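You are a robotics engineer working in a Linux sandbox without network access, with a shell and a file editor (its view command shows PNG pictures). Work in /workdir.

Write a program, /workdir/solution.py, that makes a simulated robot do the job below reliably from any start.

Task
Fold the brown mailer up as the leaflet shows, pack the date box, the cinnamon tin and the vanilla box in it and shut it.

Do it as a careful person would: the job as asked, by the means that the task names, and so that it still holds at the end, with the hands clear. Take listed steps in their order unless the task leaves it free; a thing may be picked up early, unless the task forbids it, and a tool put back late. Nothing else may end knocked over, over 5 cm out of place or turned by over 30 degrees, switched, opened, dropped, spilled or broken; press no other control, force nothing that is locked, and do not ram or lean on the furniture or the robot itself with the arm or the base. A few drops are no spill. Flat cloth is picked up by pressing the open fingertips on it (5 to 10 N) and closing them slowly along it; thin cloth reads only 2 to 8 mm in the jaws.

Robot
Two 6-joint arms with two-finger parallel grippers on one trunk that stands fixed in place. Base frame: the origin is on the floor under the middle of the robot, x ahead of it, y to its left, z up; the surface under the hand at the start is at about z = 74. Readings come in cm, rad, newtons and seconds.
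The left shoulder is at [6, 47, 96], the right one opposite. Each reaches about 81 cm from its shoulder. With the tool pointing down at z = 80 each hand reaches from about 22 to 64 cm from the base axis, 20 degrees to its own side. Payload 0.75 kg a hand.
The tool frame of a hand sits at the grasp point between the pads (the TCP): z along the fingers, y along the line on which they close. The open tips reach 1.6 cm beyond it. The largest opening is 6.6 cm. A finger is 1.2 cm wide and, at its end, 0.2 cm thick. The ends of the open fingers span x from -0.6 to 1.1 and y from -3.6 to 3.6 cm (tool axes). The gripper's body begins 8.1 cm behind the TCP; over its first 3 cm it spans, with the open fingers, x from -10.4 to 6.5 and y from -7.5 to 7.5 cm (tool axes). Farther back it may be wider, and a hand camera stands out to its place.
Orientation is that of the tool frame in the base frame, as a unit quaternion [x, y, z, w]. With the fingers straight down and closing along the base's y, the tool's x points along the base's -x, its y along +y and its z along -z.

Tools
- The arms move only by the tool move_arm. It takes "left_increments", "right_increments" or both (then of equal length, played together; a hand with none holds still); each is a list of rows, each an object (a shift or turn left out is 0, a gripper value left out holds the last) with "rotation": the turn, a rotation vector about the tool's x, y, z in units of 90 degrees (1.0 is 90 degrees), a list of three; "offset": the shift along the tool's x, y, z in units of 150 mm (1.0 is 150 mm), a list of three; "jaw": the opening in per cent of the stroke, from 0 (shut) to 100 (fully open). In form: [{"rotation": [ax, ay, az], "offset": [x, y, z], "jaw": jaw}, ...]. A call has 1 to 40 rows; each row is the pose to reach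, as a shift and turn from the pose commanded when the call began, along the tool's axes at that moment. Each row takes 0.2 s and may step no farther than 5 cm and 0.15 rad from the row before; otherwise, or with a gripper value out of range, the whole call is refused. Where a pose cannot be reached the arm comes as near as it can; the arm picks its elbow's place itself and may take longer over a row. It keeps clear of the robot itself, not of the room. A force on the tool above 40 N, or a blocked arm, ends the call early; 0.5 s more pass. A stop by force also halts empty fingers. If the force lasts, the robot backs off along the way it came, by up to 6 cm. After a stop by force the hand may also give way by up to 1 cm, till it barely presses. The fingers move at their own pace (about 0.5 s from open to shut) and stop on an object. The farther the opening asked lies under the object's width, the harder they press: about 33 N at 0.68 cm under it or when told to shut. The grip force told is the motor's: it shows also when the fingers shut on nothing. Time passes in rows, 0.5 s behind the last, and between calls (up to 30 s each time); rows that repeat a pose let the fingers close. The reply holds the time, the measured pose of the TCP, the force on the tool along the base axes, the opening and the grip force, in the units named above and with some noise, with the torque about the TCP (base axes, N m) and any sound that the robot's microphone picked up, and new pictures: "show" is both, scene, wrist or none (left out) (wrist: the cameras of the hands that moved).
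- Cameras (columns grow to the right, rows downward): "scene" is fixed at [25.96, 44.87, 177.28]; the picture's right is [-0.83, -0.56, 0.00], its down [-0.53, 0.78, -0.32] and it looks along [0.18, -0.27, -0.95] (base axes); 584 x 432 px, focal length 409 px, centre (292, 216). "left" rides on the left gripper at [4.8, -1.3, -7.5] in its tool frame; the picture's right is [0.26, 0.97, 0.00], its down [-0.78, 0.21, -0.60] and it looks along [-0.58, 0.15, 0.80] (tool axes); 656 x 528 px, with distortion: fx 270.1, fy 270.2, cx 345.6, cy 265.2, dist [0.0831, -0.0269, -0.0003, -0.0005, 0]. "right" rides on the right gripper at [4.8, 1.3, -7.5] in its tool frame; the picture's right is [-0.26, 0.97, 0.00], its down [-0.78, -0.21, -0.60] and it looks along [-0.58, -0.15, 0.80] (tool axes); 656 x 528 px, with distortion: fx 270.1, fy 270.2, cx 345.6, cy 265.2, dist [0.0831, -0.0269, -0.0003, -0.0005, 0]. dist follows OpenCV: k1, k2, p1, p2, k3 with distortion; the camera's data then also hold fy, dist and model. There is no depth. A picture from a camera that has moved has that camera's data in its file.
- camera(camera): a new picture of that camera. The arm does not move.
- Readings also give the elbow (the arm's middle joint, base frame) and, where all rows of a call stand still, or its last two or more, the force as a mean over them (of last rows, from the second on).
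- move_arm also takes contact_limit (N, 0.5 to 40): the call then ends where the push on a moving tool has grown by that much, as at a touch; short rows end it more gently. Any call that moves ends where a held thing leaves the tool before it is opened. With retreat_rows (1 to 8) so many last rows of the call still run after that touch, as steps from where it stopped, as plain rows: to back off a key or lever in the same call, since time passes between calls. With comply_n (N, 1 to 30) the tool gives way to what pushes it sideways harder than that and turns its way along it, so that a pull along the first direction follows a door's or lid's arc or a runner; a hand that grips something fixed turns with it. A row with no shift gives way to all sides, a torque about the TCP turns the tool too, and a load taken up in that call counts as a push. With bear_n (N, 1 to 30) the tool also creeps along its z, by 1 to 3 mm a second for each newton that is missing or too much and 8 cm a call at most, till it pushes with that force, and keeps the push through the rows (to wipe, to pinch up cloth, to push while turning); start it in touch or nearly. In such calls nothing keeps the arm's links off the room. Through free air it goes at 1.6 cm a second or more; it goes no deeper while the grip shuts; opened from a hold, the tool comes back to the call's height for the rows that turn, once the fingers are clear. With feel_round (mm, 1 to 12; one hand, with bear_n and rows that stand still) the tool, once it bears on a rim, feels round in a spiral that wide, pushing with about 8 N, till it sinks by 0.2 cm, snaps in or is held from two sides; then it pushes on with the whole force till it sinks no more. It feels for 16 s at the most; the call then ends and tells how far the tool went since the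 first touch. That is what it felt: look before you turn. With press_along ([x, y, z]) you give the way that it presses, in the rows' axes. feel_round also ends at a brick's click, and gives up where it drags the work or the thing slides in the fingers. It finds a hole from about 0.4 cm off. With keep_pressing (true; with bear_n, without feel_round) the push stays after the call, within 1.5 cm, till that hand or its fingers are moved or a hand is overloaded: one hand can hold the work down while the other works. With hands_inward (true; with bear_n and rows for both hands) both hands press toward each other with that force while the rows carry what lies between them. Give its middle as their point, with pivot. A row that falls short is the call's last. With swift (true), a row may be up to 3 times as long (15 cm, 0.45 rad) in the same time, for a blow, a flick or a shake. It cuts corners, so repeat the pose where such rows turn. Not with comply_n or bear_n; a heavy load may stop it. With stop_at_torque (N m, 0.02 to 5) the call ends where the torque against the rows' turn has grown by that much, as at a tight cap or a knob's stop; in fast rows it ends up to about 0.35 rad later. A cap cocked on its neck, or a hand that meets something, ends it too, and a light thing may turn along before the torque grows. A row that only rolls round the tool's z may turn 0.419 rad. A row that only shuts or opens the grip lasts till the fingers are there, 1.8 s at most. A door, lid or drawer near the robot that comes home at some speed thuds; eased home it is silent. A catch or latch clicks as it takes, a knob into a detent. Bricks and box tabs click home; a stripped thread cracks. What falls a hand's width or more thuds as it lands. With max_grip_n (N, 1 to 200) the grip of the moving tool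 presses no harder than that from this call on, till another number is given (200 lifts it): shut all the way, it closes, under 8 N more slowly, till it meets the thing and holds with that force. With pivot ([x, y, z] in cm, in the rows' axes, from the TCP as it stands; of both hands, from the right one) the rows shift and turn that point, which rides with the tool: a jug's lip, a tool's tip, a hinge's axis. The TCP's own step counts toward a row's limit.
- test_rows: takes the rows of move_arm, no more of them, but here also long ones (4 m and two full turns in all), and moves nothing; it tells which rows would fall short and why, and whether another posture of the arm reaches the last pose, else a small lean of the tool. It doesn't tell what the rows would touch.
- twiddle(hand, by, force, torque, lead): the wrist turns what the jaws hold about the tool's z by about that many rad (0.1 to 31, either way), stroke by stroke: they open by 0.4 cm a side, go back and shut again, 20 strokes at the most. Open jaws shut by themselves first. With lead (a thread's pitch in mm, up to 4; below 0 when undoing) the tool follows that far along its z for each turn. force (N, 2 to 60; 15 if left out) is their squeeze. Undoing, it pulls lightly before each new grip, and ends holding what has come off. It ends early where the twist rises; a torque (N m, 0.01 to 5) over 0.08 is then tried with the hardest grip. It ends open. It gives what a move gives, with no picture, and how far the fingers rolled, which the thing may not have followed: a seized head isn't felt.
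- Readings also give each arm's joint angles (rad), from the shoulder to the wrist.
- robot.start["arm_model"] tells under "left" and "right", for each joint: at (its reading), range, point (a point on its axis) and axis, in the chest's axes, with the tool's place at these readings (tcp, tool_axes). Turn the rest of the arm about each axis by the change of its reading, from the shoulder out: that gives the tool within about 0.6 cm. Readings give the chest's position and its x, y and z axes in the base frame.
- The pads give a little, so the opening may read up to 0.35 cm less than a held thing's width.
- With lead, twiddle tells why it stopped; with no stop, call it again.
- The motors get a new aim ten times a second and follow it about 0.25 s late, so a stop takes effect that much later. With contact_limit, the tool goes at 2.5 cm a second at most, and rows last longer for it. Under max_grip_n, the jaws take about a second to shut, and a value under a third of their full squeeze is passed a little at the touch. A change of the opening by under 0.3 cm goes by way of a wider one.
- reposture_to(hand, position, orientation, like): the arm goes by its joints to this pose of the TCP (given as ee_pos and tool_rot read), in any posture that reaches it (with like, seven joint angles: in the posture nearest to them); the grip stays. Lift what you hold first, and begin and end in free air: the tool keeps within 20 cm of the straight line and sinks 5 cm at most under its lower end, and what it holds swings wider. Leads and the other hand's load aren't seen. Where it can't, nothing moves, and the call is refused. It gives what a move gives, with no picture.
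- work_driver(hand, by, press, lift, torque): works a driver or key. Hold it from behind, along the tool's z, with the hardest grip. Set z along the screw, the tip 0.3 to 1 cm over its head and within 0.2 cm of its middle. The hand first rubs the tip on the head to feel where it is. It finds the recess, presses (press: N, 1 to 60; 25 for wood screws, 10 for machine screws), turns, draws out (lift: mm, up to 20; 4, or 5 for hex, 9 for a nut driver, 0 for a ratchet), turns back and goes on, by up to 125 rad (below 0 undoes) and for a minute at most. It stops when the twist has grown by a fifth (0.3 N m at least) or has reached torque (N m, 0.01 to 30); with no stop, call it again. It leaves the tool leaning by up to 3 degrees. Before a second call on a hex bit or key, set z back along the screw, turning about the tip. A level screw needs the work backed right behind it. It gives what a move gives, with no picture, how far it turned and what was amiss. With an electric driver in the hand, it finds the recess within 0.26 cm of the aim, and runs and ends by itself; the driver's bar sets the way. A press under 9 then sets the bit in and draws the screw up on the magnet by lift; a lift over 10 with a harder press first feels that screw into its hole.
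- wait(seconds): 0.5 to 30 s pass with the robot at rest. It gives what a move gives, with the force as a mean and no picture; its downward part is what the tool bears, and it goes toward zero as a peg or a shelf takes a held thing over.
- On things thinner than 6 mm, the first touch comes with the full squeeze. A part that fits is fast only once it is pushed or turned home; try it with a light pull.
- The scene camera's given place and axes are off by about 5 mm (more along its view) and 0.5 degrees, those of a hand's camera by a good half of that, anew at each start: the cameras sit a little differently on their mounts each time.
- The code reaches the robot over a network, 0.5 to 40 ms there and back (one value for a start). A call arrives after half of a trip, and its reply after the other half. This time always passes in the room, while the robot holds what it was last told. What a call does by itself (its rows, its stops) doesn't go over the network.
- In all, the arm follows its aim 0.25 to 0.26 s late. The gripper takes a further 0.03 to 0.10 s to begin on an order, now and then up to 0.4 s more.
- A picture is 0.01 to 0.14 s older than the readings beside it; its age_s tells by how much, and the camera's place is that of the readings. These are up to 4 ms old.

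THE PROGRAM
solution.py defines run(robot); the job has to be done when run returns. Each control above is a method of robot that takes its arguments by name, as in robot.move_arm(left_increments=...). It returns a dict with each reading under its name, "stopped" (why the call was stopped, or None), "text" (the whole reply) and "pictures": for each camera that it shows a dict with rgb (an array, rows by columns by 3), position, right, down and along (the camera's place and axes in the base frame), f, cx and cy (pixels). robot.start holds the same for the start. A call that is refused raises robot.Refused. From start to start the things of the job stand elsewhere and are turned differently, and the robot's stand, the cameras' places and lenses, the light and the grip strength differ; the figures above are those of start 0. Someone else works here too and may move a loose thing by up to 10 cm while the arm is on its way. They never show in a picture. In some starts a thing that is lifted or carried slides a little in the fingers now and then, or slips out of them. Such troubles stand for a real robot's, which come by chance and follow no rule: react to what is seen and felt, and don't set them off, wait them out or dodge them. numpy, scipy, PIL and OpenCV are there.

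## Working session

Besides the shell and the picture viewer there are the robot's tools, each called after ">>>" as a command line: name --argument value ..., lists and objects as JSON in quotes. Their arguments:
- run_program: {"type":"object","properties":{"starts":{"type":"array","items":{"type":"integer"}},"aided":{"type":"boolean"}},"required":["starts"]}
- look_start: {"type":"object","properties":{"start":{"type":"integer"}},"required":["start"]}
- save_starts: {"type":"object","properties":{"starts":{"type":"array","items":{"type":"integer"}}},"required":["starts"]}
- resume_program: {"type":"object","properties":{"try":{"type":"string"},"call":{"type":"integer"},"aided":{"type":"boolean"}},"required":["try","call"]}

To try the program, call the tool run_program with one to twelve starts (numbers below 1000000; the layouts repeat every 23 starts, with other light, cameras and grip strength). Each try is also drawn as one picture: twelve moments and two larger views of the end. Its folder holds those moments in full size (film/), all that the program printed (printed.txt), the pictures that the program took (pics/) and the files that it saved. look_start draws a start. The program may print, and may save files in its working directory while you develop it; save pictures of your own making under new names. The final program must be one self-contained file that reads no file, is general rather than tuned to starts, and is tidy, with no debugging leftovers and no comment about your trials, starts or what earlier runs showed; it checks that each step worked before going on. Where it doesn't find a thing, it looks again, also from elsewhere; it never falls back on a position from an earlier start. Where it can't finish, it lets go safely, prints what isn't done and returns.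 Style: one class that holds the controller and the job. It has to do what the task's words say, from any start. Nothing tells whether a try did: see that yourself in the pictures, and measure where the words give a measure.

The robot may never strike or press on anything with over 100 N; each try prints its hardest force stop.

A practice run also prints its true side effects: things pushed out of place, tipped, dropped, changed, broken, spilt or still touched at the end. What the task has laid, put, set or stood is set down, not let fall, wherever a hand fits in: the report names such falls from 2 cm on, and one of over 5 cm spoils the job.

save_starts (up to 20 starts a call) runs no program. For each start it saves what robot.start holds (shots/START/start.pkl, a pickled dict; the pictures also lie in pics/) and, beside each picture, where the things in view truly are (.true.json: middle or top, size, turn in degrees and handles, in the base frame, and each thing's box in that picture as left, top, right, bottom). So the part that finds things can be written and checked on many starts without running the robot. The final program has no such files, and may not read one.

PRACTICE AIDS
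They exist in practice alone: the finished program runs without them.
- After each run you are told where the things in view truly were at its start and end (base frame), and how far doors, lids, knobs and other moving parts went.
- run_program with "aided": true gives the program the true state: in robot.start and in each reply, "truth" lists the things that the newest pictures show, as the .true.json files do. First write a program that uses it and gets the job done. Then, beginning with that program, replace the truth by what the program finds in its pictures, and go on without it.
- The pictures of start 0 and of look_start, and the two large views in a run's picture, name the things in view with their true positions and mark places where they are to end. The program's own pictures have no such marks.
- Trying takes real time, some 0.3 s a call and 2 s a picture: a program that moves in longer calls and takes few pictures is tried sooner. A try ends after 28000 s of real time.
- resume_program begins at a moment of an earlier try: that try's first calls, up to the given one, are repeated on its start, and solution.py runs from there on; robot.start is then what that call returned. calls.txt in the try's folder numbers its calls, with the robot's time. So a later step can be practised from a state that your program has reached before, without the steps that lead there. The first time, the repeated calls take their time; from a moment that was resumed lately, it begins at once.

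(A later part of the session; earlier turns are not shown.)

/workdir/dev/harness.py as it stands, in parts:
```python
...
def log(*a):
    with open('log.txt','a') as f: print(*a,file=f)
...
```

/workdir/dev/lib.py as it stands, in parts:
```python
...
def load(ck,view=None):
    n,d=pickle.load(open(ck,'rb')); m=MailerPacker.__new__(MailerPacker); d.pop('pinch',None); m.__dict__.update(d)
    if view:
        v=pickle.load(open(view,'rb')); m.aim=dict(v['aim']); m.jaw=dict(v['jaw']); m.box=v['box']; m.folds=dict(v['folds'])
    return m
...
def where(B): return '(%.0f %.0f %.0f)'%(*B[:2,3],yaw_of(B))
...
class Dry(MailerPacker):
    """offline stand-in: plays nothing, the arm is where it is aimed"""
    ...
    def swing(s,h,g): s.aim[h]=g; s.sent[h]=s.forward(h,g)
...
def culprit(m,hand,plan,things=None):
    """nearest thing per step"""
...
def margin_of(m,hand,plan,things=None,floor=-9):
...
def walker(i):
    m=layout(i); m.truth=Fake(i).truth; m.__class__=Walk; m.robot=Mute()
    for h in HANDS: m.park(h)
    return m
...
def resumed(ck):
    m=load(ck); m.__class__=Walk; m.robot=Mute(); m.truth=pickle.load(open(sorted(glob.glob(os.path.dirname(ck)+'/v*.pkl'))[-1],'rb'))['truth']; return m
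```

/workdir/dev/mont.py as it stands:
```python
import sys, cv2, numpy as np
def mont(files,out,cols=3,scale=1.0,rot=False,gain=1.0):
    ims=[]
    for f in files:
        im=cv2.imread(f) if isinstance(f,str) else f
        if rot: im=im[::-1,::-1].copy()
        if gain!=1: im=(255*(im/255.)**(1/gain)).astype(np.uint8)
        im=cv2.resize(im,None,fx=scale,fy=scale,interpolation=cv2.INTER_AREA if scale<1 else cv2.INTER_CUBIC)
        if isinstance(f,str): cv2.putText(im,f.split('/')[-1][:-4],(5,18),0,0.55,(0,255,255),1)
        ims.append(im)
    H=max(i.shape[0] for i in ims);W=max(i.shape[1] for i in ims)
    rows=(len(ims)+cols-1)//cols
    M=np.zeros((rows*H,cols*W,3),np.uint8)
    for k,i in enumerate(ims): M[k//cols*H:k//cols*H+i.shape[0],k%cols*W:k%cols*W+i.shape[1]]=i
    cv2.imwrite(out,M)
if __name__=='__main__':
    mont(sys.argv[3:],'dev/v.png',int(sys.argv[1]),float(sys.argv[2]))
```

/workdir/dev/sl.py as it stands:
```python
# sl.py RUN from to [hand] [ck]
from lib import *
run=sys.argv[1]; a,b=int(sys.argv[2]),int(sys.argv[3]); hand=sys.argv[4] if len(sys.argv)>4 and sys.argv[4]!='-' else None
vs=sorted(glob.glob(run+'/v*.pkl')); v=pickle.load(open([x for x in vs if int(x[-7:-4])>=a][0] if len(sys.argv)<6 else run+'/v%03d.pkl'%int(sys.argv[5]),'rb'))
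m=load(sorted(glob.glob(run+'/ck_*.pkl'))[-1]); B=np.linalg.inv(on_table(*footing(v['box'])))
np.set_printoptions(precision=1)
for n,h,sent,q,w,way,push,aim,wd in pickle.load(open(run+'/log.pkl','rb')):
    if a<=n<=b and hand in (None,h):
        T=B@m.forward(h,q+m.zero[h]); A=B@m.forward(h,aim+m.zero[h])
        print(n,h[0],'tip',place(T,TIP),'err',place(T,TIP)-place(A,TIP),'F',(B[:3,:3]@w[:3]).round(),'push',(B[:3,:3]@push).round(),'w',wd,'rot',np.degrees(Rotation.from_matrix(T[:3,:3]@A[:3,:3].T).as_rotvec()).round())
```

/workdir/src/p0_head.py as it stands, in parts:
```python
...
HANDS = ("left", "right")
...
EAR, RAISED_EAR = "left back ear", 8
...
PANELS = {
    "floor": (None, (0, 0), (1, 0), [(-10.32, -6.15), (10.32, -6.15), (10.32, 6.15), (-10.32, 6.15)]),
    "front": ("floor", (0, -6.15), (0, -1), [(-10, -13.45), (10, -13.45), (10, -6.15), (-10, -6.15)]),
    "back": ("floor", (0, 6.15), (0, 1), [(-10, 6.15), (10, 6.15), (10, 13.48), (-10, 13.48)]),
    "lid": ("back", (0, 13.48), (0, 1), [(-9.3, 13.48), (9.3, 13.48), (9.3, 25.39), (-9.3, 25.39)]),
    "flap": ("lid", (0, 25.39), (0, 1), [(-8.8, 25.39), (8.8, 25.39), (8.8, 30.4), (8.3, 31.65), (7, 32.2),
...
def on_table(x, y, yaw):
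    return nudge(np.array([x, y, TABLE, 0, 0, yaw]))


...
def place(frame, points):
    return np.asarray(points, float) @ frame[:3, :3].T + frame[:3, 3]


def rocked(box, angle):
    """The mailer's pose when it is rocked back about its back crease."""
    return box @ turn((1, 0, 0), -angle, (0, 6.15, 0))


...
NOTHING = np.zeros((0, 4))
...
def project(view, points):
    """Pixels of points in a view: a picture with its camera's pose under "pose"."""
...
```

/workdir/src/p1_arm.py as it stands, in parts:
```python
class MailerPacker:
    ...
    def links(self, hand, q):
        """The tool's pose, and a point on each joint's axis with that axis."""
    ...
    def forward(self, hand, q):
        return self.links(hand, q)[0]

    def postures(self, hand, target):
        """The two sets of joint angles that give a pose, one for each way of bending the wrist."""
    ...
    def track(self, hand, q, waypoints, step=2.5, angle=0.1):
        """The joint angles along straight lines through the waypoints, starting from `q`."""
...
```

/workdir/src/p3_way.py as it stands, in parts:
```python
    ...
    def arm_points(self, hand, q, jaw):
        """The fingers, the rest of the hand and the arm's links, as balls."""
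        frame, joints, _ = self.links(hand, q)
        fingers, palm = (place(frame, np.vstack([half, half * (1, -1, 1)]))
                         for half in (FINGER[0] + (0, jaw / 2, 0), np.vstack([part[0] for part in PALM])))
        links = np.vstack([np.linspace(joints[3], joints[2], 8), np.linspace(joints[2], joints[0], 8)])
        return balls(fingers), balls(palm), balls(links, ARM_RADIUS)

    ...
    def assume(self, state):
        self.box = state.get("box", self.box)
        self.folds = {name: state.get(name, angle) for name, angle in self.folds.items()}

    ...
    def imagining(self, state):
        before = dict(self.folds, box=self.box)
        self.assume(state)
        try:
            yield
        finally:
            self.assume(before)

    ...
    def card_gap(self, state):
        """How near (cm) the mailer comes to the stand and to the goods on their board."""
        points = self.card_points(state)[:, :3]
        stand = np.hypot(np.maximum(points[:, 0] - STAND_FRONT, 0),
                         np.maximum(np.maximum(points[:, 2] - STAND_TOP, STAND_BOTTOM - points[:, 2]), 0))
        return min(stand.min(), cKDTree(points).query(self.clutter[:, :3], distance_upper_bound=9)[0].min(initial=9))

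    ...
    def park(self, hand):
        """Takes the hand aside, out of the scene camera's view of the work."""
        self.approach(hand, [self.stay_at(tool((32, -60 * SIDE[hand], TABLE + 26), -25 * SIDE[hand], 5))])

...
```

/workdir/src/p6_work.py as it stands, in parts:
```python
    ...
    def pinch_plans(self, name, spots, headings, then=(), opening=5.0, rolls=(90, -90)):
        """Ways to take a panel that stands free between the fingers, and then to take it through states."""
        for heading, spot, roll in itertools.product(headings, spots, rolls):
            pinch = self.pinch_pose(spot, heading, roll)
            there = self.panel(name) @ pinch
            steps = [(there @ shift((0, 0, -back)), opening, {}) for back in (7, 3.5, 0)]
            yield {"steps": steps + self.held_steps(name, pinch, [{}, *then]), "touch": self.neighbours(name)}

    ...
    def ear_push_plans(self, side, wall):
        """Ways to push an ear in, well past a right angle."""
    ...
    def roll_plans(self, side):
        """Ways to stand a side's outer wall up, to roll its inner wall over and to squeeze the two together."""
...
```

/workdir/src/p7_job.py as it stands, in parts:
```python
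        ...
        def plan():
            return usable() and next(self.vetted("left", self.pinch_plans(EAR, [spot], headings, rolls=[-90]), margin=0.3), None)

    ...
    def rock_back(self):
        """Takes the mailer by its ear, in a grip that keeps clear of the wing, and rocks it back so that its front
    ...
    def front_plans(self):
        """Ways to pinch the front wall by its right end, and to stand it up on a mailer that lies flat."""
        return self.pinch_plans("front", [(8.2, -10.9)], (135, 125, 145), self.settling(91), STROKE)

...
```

```bash
cd /workdir/dev; cat > t3.py <<'EOF'
from lib import *
for r,ck in (('28','f125'),('23','f126'),('50','s2')):
    m=resumed(f'/workdir/runs/062_start{r}/ck_{ck}.pkl'); print(r,where(m.box),'gap %.1f'%m.card_gap({}),'aim',m.aim['left'])
    with m.imagining({"box": rocked(m.box, 44), "back": 72, "right back ear": -15}):
        print('  rocked gap %.1f'%m.card_gap({}),[tuple(np.round(margin_of(m,'right',p,m.clutter),2)) for p in m.front_plans()])
    for p in m.pinch_plans(EAR, [(-12.2, 10.3)], (-25, -20, -30), rolls=[-90]): print('  ',culprit(m,'left',p))
m=resumed('/workdir/runs/062_start28/ck_f125.pkl')
for h in HANDS: m.park(h)
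def sw(h,g): print('swing',m.aim[h],'->',g,'tcp',m.forward(h,m.aim[h])[:3,3],m.forward(h,g)[:3,3],'z',m.forward(h,g)[:3,2]); Dry.swing(m,h,g)
m.swing=sw
try: m.rock_back()
except Exception as e: print(e)
EOF
OMP_NUM_THREADS=1 python3 t3.py 2>&1| sed 's/np.float64//g' | head -30; grep -n "^12[0-9] \|^12[0-9]:" ../runs/062_start28/calls.txt | cut -c1-260 | tail -4;  python3 sl.py ../runs/062_start23 200 210 left
```

```text
28 (38 24 -95) gap 0.1 aim [-0.63 -1.09  2.23  0.75  0.69  0.73]
  rocked gap 0.5 [((-9.0), (-0.93)), ((2.26), (0.12)), ((-9.0), (-0.51)), ((2.43), (0.2)), ((-9.0), (-1.42)), ((-9.0), (-0.4))]
   lee 0.34 things 4.1 | Linner 2.7 | Linner 1.6 | Linner 1.6
   lee 0.27 things 1.8 | things 1.5 | Linner 1.0 | Linner 1.0
   lee 0.39 things 3.8 | Linner 3.4 | Lwing 1.5 | Lwing 1.5
23 (37 28 -92) gap 0.5 aim [-0.63 -1.09  2.23  0.75  0.69  0.73]
  rocked gap 0.7 [((-9.0), (-0.74)), ((2.55), (0.09)), ((-9.0), (-0.45)), ((-9.0), (-0.14)), ((1.5), (0.07)), ((1.81), (0.13))]
   lee 0.31 Lwing 4.7 | Linner 2.7 | Linner 1.6 | Linner 1.6
   lee 0.29 things 2.7 | Linner 2.0 | Linner 1.0 | Linner 1.0
   lee 0.33 Lwing 4.4 | Linner 3.3 | Lwing 1.5 | Lwing 1.5
50 (37 22 -93) gap 6.0 aim [-0.47 -0.26  2.    0.    1.32 -0.03]
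  rocked gap 6.4 [((-9.0), (-1.06)), ((-9.0), (-0.06)), ((-9.0), (-0.58)), ((2.34), (0.26)), ((-9.0), (-1.32)), ((-9.0), (-0.01))]
   lee 0.37 things -1.3 | things 1.0 | things 1.4 | things 1.4
   lee 0.31 things -1.3 | things -0.1 | things -0.2 | things -0.2
   lee 0.42 things -0.1 | things 0.6 | Lwing 1.5 | Lwing 1.5
swing [-0.47 -0.26  2.    0.    1.32 -0.03] -> [-0.63 -1.09  2.23  0.75  0.69  0.73] tcp [ 32.23  60.11 101.63] [ 28.27  52.53 125.58] z [ 0.98  0.18 -0.1 ]
swing [-0.63 -1.09  2.23  0.75  0.69  0.73] -> [ 1.42 -0.07  1.87 -1.    1.08  2.16] tcp [ 28.27  52.53 125.58] [ 26.76   9.68 108.12] z [ 0.79 -0.24 -0.57]
swing [ 1.42 -0.07  1.87 -1.    1.08  2.16] -> [ 1.08  0.53  1.79 -0.84  0.35  1.18] tcp [ 26.76   9.68 108.12] [35.36  2.81 82.12] z [ 0.47 -0.35 -0.81]
swing [ 1.14  0.48  1.89 -0.91  0.29  1.21] -> [ 1.36  0.01  1.66 -1.37  0.06  1.32] tcp [31.48  2.6  82.12] [ 18.64  -7.4  120.74] z [ 0.26 -0.96 -0.11]
swing [ 1.36  0.01  1.66 -1.37  0.06  1.32] -> [-0.72 -0.81  1.95  0.27  1.42  0.15] tcp [ 18.64  -7.4  120.74] [ 24.69  56.24 117.48] z [ 0.58  0.15 -0.8 ]
swing [-0.72 -0.81  1.95  0.27  1.42  0.15] -> [-0.47 -0.26  2.    0.    1.32 -0.03] tcp [ 24.69  56.24 117.48] [ 32.23  60.11 101.63] z [ 0.08  0.04 -1.  ]
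swing [-0.47 -0.26  2.    0.    1.32 -0.03] -> [-0.2   0.9   1.36  0.83  1.7  -2.51] tcp [ 32.23  60.11 101.63] [47.97 40.44 82.4 ] z [-0.37 -0.82 -0.43]
126:126 184.3 s move_arm
127:127 185.7 s move_arm
128:128 187.7 s reposture_to
129:129 189.5 s reposture_to
200 l tip [-32.4  -4.1  26.1] err [-0.1  0.   0.1] F [-1.  0. -2.] push [0. 0. 0.] w 0.0 rot [0. 0. 0.]
204 l tip [-17.4  -8.9   8.3] err [0. 0. 0.] F [-0.  1.  0.] push [0. 0. 0.] w 0.0 rot [0. 0. 0.]
206 l tip [-13.2  -2.5   4. ] err [-0.2  0.1 -0.1] F [ 0.  2. -1.] push [0. 0. 0.] w 0.0 rot [-0.  0.  1.]
207 l tip [-17.3  -2.4   9.7] err [-0.2  0.2 -0.1] F [-0. -0. -2.] push [0. 0. 0.] w 0.0 rot [-0. -0.  0.]
```

```bash
cd /workdir/dev; cat show.py; python3 show.py ../runs/062_start26 154,166 2>&1 | tail -3
```

```text
# show.py RUN calls... [crop l t r b] [scale]
import sys,pickle,numpy as np,cv2
def show(run,calls,crop=None,k=1,cols=3,out='/workdir/dev/v.png',gain=1.0):
    ims=[]
    for c in calls:
        d=pickle.load(open(f'{run}/v{c:03d}.pkl','rb')); im=d['view']['rgb']
        if crop: im=im[crop[1]:crop[3],crop[0]:crop[2]]
        im=cv2.resize(np.clip(im*gain,0,255).astype(np.uint8),None,fx=k,fy=k,interpolation=cv2.INTER_CUBIC).copy()
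        cv2.putText(im,str(c),(4,16),0,0.55,(255,255,0),2); ims.append(im)
    H=max(i.shape[0] for i in ims); W=max(i.shape[1] for i in ims)
    ims=[np.pad(i,((0,H-i.shape[0]),(0,W-i.shape[1]),(0,0))) for i in ims]
    while len(ims)%cols and len(ims)>cols: ims.append(ims[0]*0)
    cv2.imwrite(out,np.vstack([np.hstack(ims[i:i+cols]) for i in range(0,len(ims),cols)])[...,::-1])
if __name__=='__main__':
    a=sys.argv
    show(a[1],[int(x) for x in a[2].split(',')],eval(a[3]) if len(a)>3 else None,float(a[4]) if len(a)>4 else 1,int(a[5]) if len(a)>5 else 3)
```

```bash
cd /workdir/dev; grep -l "robot's body" ../runs/*/log.txt ../runs/*/printed.txt; cat > t3.py <<'EOF'
from lib import *
import re
def body(m,h,q):
    f,p,l=m.arm_points(h,q,0); S=m.shoulder[h]; pts=np.vstack([f,p])[:,:3]; T,J,_=m.links(h,q)
    d=np.linalg.norm((pts-S)[:,:2],axis=1); k=np.argmin(np.hypot(d,np.maximum(pts[:,2]-S[2],0)))
    ua=np.linspace(J[0],J[2],20)
    return 'q %s wrist %s nearest %s local %s dist %.1f upper arm %.1f'%(q.round(2),(J[3]-S).round(1),(pts[k]-S).round(1),place(np.linalg.inv(T),pts[k]).round(1),d[k],cdist(pts,ua).min())
allq=[]
for r in sorted(glob.glob('/workdir/runs/06[12]_*')+glob.glob('/workdir/runs/059_*')):
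    if not os.path.exists(r+'/log.pkl') or not os.path.exists(r+'/ck_s1.pkl'): continue
    m=load(r+'/ck_s1.pkl'); L=pickle.load(open(r+'/log.pkl','rb')); bad=[int(x) for x in re.findall(r"\[(\d+)\] left hand out of reach.*robot's body",open(r+'/log.txt').read())]
    for e in L:
        if e[1]=='left':
            if e[0] in bad: print(r[-12:],e[0],body(m,'left',e[3]))
            else: allq.append((np.linalg.norm((m.links('left',e[3])[1][3]-m.shoulder['left'])),r[-12:],e[0],e[3]))
allq.sort(key=lambda x:x[0])
for d,r,n,q in allq[:8]: print('ok',r,n,body(m,'left',q))
EOF
OMP_NUM_THREADS=1 python3 t3.py; python3 show.py ../runs/062_start26 154,166 "(230,60,420,230)" 4 2
```

```text
../runs/062_start23/log.txt
../runs/015_start1/printed.txt
../runs/023_start1/printed.txt
../runs/036_start1/printed.txt
/062_start23 204 q [-0.46  0.01  2.62  0.78  0.86  2.25] wrist [18.9  9.4  4. ] nearest [ 9.8  1.8 -3.3] local [-10.4   0.7 -10.8] dist 9.9 upper arm 9.6
ok s/061_start1 353 q [ 0.12  0.16  2.71 -0.02  0.09  0.06] wrist [18.7 -2.3 -0.3] nearest [ 14.1  -1.  -11.3] local [  6.5   1.  -10. ] dist 14.1 upper arm 13.1
ok s/061_start1 354 q [ 0.12  0.16  2.71 -0.02  0.09  0.07] wrist [18.7 -2.3 -0.3] nearest [ 14.1  -1.  -11.2] local [  6.5   1.  -10. ] dist 14.1 upper arm 13.1
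ok s/061_start1 196 q [ 0.12  0.17  2.7  -0.04  0.09  0.11] wrist [18.7 -2.3 -0.3] nearest [ 14.2  -1.2 -11.3] local [  6.5   1.  -10. ] dist 14.3 upper arm 13.2
ok s/061_start1 363 q [0.12 0.17 2.7  0.02 0.1  0.02] wrist [18.7 -2.3 -0.3] nearest [ 14.2  -1.  -11.3] local [  6.5   1.  -10. ] dist 14.2 upper arm 13.2
ok s/061_start1 364 q [0.12 0.17 2.7  0.01 0.1  0.03] wrist [18.7 -2.3 -0.3] nearest [ 14.1  -1.  -11.2] local [  6.5   1.  -10. ] dist 14.2 upper arm 13.2
ok s/061_start1 365 q [0.12 0.17 2.7  0.01 0.1  0.03] wrist [18.7 -2.3 -0.3] nearest [ 14.2  -1.  -11.3] local [  6.5   1.  -10. ] dist 14.2 upper arm 13.2
ok s/061_start1 366 q [0.12 0.17 2.7  0.01 0.1  0.03] wrist [18.7 -2.3 -0.3] nearest [ 14.2  -1.  -11.3] local [  6.5   1.  -10. ] dist 14.2 upper arm 13.2
ok s/061_start1 367 q [0.12 0.17 2.7  0.01 0.1  0.03] wrist [18.7 -2.3 -0.3] nearest [ 14.2  -1.  -11.3] local [  6.5   1.  -10. ] dist 14.2 upper arm 13.2
```

View /workdir/dev/v.png

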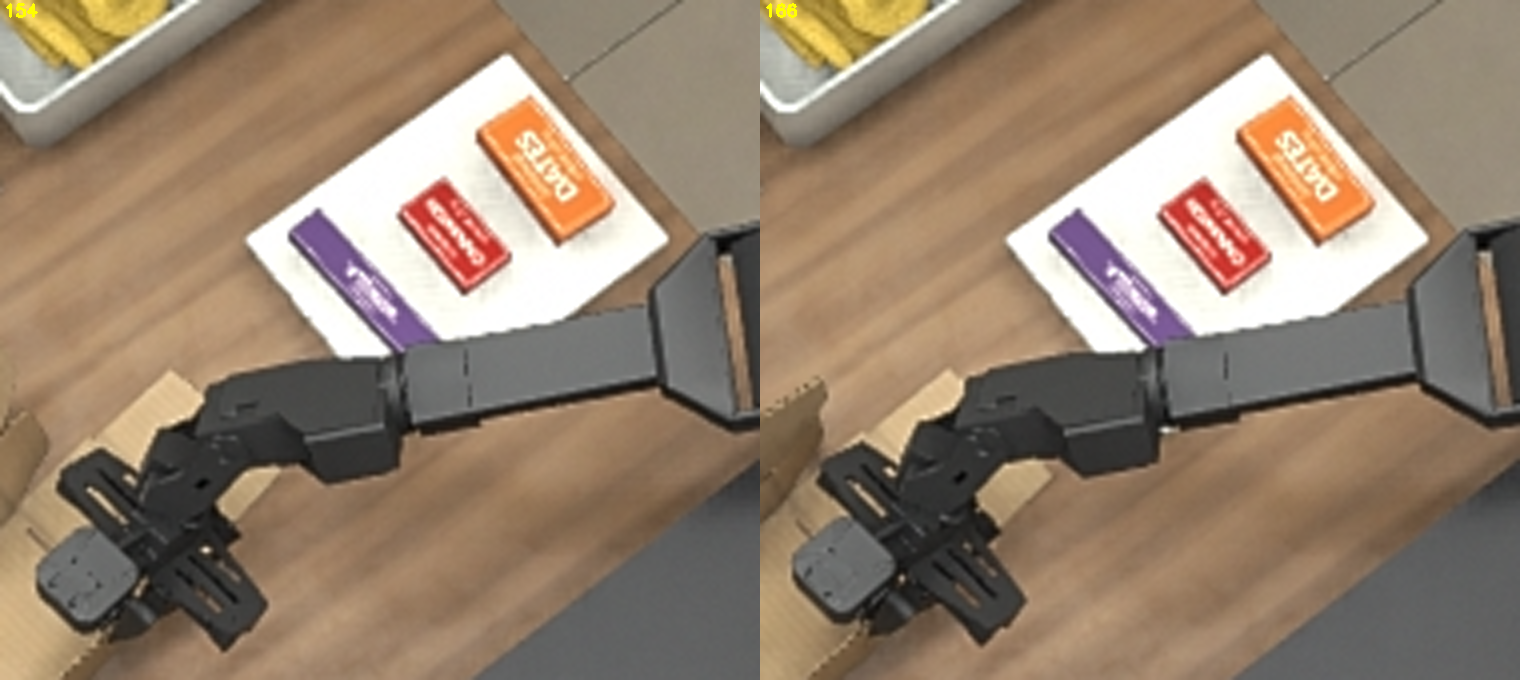

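```bash
cd /workdir/dev; cat > t3.py <<'EOF'
from lib import *
def pic(r,n):
    d=pickle.load(open(f'/workdir/runs/{r}/v{n:03d}.pkl','rb')); v=d['view']; c=project(v,place(d['box'],(-11,5,8))).astype(int)
    im=v['rgb'][max(c[1]-50,0):c[1]+50,max(c[0]-50,0):c[0]+50]; im=cv2.resize(im,(500,500),interpolation=cv2.INTER_CUBIC); cv2.putText(im,f'{r} {n}',(4,20),0,0.6,(255,255,0),2); return im
cv2.imwrite('v.png',np.hstack([pic('062_start26',154),pic('062_start26',166),pic('062_start50',304)])[...,::-1])
EOF
OMP_NUM_THREADS=1 python3 t3.py
```

```text
(no output)
```

View /workdir/dev/v.png

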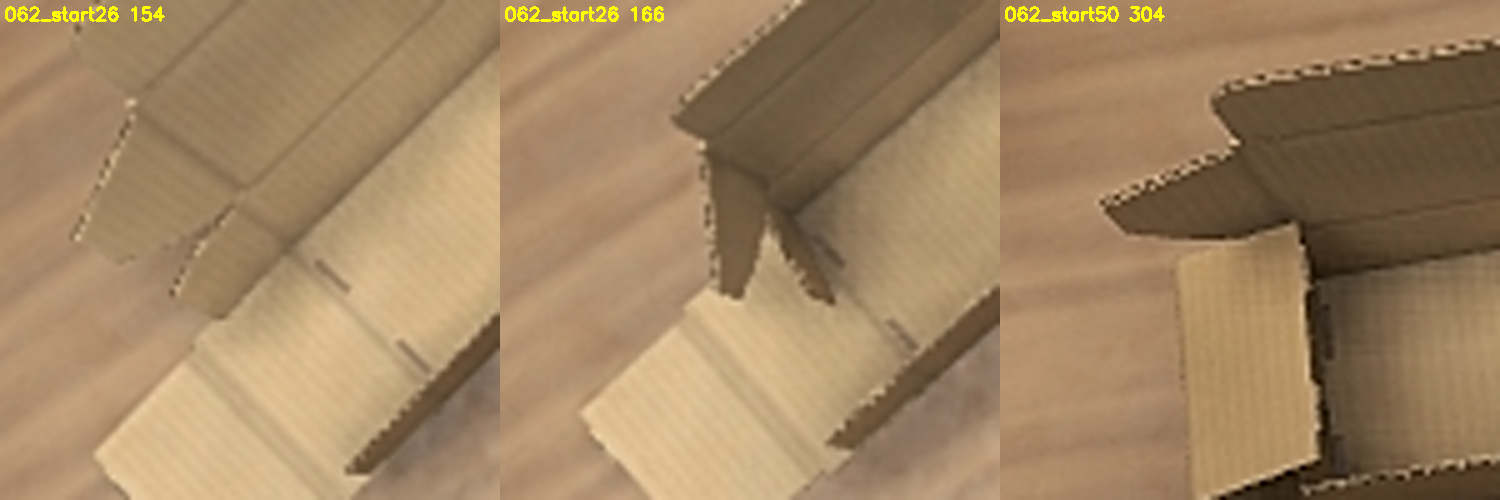

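```bash
cd /workdir/dev; cat > t3.py <<'EOF'
from lib import *
m=walker(1); m.clutter=NOTHING
def setup(p,**k): m.assume({**{n:0 for n in PANELS},'box':on_table(p[0],p[1],np.radians(p[2])),'back':76,'front':90,EAR:3,'right back ear':-15,**{a.replace('_',' '):b for a,b in k.items()}})
def bodyd(plan):
    path=[s[0] for s in plan['steps']]; ch=max((m.track('left',q,path,99,9)[1:] for q in m.postures('left',path[0])),key=m.leeway); S=m.shoulder['left']; o=[]
    for q in ch:
        pts=np.vstack(m.arm_points('left',q,0)[:2])[:,:3]; o.append(np.hypot(np.linalg.norm((pts-S)[:,:2],axis=1),np.maximum(pts[:,2]-S[2],0)).min())
    return np.round(o[:5],1)
for p in [(36,23,-96),(38.1,28,-87),(36.6,29.7,-100),(36,28,-96),(36,26.4,-98),(37.9,22,-93)]:
    setup(p,left_back_ear=90,back=80); print(p,[(tuple(np.round(margin_of(m,'left',pl,NOTHING),2)),bodyd(pl)) for pl in m.ear_push_plans('left','front')])
print('back ear')
for back,wing in ((75,0),(90,0),(75,10),(90,10)):
    setup((36,23,-96),back=back,left_wing=wing); print(back,wing,[tuple(np.round(margin_of(m,'left',pl,NOTHING),2)) for pl in m.ear_push_plans('left','back')])
print('roll')
for back,wing in ((86,0),(90,0),(93,0),(86,10),(90,10)):
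    setup((36,23,-96),back=back,left_wing=wing,left_back_ear=90,left_front_ear=90,left_outer=42); print(back,wing,[tuple(np.round(margin_of(m,'left',pl,NOTHING),2)) for pl in m.roll_plans('left')][:18])
print(culprit(m,'left',list(m.roll_plans('left'))[0]),'\n',culprit(m,'left',list(m.roll_plans('left'))[1]))
EOF
OMP_NUM_THREADS=1 python3 t3.py 2>&1| sed 's/np.float64//g; s/array//g; s/((/(/g; s/))/)/g; s/), (/ /g'
```

```text
(36, 23, -96) [((1.45 0.46 [11.6, 11.6, 13.1, 15.2, 17.2] (-1.58 0.47 [16.2, 16.2, 17.7, 19.9, 21.9])]
(38.1, 28, -87) [((1.45 0.42 [10.3, 10.3, 11.8, 14. , 15.9] (-1.58 0.44 [15. , 15. , 16.5, 18.6, 20.6])]
(36.6, 29.7, -100) [((1.58 0.53 [15. , 14.2, 15.6, 17.5, 19.1] (-1.58 0.54 [19. , 18.6, 20.1, 21.8, 23.4])]
(36, 28, -96) [((1.45 0.51 [12. , 11.9, 13.4, 15.3, 17. ] (-1.58 0.52 [16.6, 16.6, 18. , 19.9, 21.7])]
(36, 26.4, -98) [((1.58 0.52 [12.6, 12.6, 14.1, 16. , 17.7] (-1.58 0.52 [17.2, 17.2, 18.7, 20.6, 22.4])]
(37.9, 22, -93) [((1.58 0.45 [11.9, 12. , 13.5, 15.7, 17.8] (-1.58 0.46 [16.6, 17. , 18.5, 20.6, 22.6])]
back ear
75 0 [(0.9 0.4 0.79 0.41 -0.35 0.48 -0.34 0.5)]
90 0 [(0.37 0.45 0.01 0.46 -0.7 0.53 -0.63 0.55)]
75 10 [(0.43 0.4 0.63 0.41 -0.1 0.48 -0.43 0.5)]
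90 10 [(0.09 0.45 -0.57 0.46 -1.31 0.53 -0.96 0.55)]
roll
86 0 [(-9.0 -0.14 -1.84 0.34 -9.0 -0.37 -0.22 0.2 -9.0 -1.51 -9.0 -0.15 -9.0 -0.14 -1.73 0.33 -9.0 -0.38 0.64 0.19 -9.0 -1.58 -9.0 -0.17 -9.0 -0.14 -1.84 0.35 -9.0 -0.35 -1.0 0.22 -9.0 -1.43 -9.0 -0.12)]
90 0 [(-9.0 -0.14 -1.84 0.34 -9.0 -0.37 -1.15 0.2 -9.0 -1.51 -9.0 -0.15 -9.0 -0.14 -1.84 0.33 -9.0 -0.38 -0.32 0.19 -9.0 -1.58 -9.0 -0.17 -9.0 -0.14 -1.84 0.35 -9.0 -0.35 -1.84 0.22 -9.0 -1.43 -9.0 -0.12)]
93 0 [(-9.0 -0.14 -1.84 0.34 -9.0 -0.37 -1.83 0.2 -9.0 -1.51 -9.0 -0.15 -9.0 -0.14 -1.84 0.33 -9.0 -0.38 -1.32 0.19 -9.0 -1.58 -9.0 -0.17 -9.0 -0.14 -1.84 0.35 -9.0 -0.35 -1.84 0.22 -9.0 -1.43 -9.0 -0.12)]
86 10 [(-9.0 -0.14 -1.84 0.34 -9.0 -0.37 -0.44 0.2 -9.0 -1.51 -9.0 -0.15 -9.0 -0.14 -1.79 0.33 -9.0 -0.38 0.07 0.19 -9.0 -1.58 -9.0 -0.17 -9.0 -0.14 -1.84 0.35 -9.0 -0.35 -1.26 0.22 -9.0 -1.43 -9.0 -0.12)]
90 10 [(-9.0 -0.14 -1.84 0.34 -9.0 -0.37 -1.28 0.2 -9.0 -1.51 -9.0 -0.15 -9.0 -0.14 -1.84 0.33 -9.0 -0.38 -0.51 0.19 -9.0 -1.58 -9.0 -0.17 -9.0 -0.14 -1.84 0.35 -9.0 -0.35 -1.84 0.22 -9.0 -1.43 -9.0 -0.12)]
lee -0.14 none 9.0 | Linner 5.8 | Linner 5.8 | Lwing 4.6 | Lwing 3.9 | Lwing 3.4 | lid 2.5 | flap 0.9 | lid 0.9 | Lwing 0.7 | Lwing 0.4 | Lwing 0.5 | Lwing 0.5 | Lwing 0.5 | Lwing 0.3 | Lwing 0.3 
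 lee 0.34 none 9.0 | Linner 5.8 | Linner 5.8 | Lwing 4.5 | Lwing 4.3 | flap 3.8 | flap 3.3 | flap 0.9 | flap -0.7 | flap -1.8 | flap -1.4 | lid -1.7 | lid -1.8 | lid -1.6 | Lwing -1.8 | Lwing -1.8
```

```bash
cd /workdir; ls; wc -l src/*.py; ls dev; ls runs | tail -5
```

```text
dev
pics
runs
shots
solution.py
src
src_ctx10a
src_ctx11a
src_ctx12a
src_ctx2
src_ctx9a
start0
   256 src/p0_head.py
   181 src/p1_arm.py
   148 src/p2_see.py
   204 src/p3_way.py
   187 src/p4_track.py
   165 src/p5_fold.py
   169 src/p6_work.py
   565 src/p7_job.py
  1875 total
a.py
b.py
base0.py
base1.py
blank_mean.png
build.py
c.py
cal1.py
cal2.py
cal27.pkl
cue.py
data.pkl
data.py
e.py
e1.py
e10.py
e11.py
e12.py
e13.py
e14.py
e15.py
e16.py
e17.py
e18.py
e19.py
e2.py
e20.py
e21.py
e22.py
e23.py
e24.py
e25.py
e26.py
e27.py
e28.py
e29.py
e3.py
e30.py
e31.py
e32.py
e4.py
e5.py
e6.py
e7.py
e8.py
e9.py
ed.py
fix.pkl
flatfit.py
geo.py
harness.py
job.py
k2.py
kin.py
lag.py
lay.py
lib.py
m0.png
m1.png
map1.py
map2.py
misc1.py
mkfix.py
mont.py
pg.py
pr.sh
show.py
sl.py
stiff.py
t1.py
t10.py
t11.py
t12.py
t13.py
t14.py
t15.py
t16.py
t17.py
t18.py
t19.py
t2.py
t20.py
t21.py
t3.py
t4.py
t5.py
t6.py
t7.py
t8.py
t9.py
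tc.py
tf.py
tg.py
tips.py
tp.py
tv.py
v.png
v1.png
v2.png
w.py
z0.png
061_start7
062_start23
062_start26
062_start28
062_start50
```

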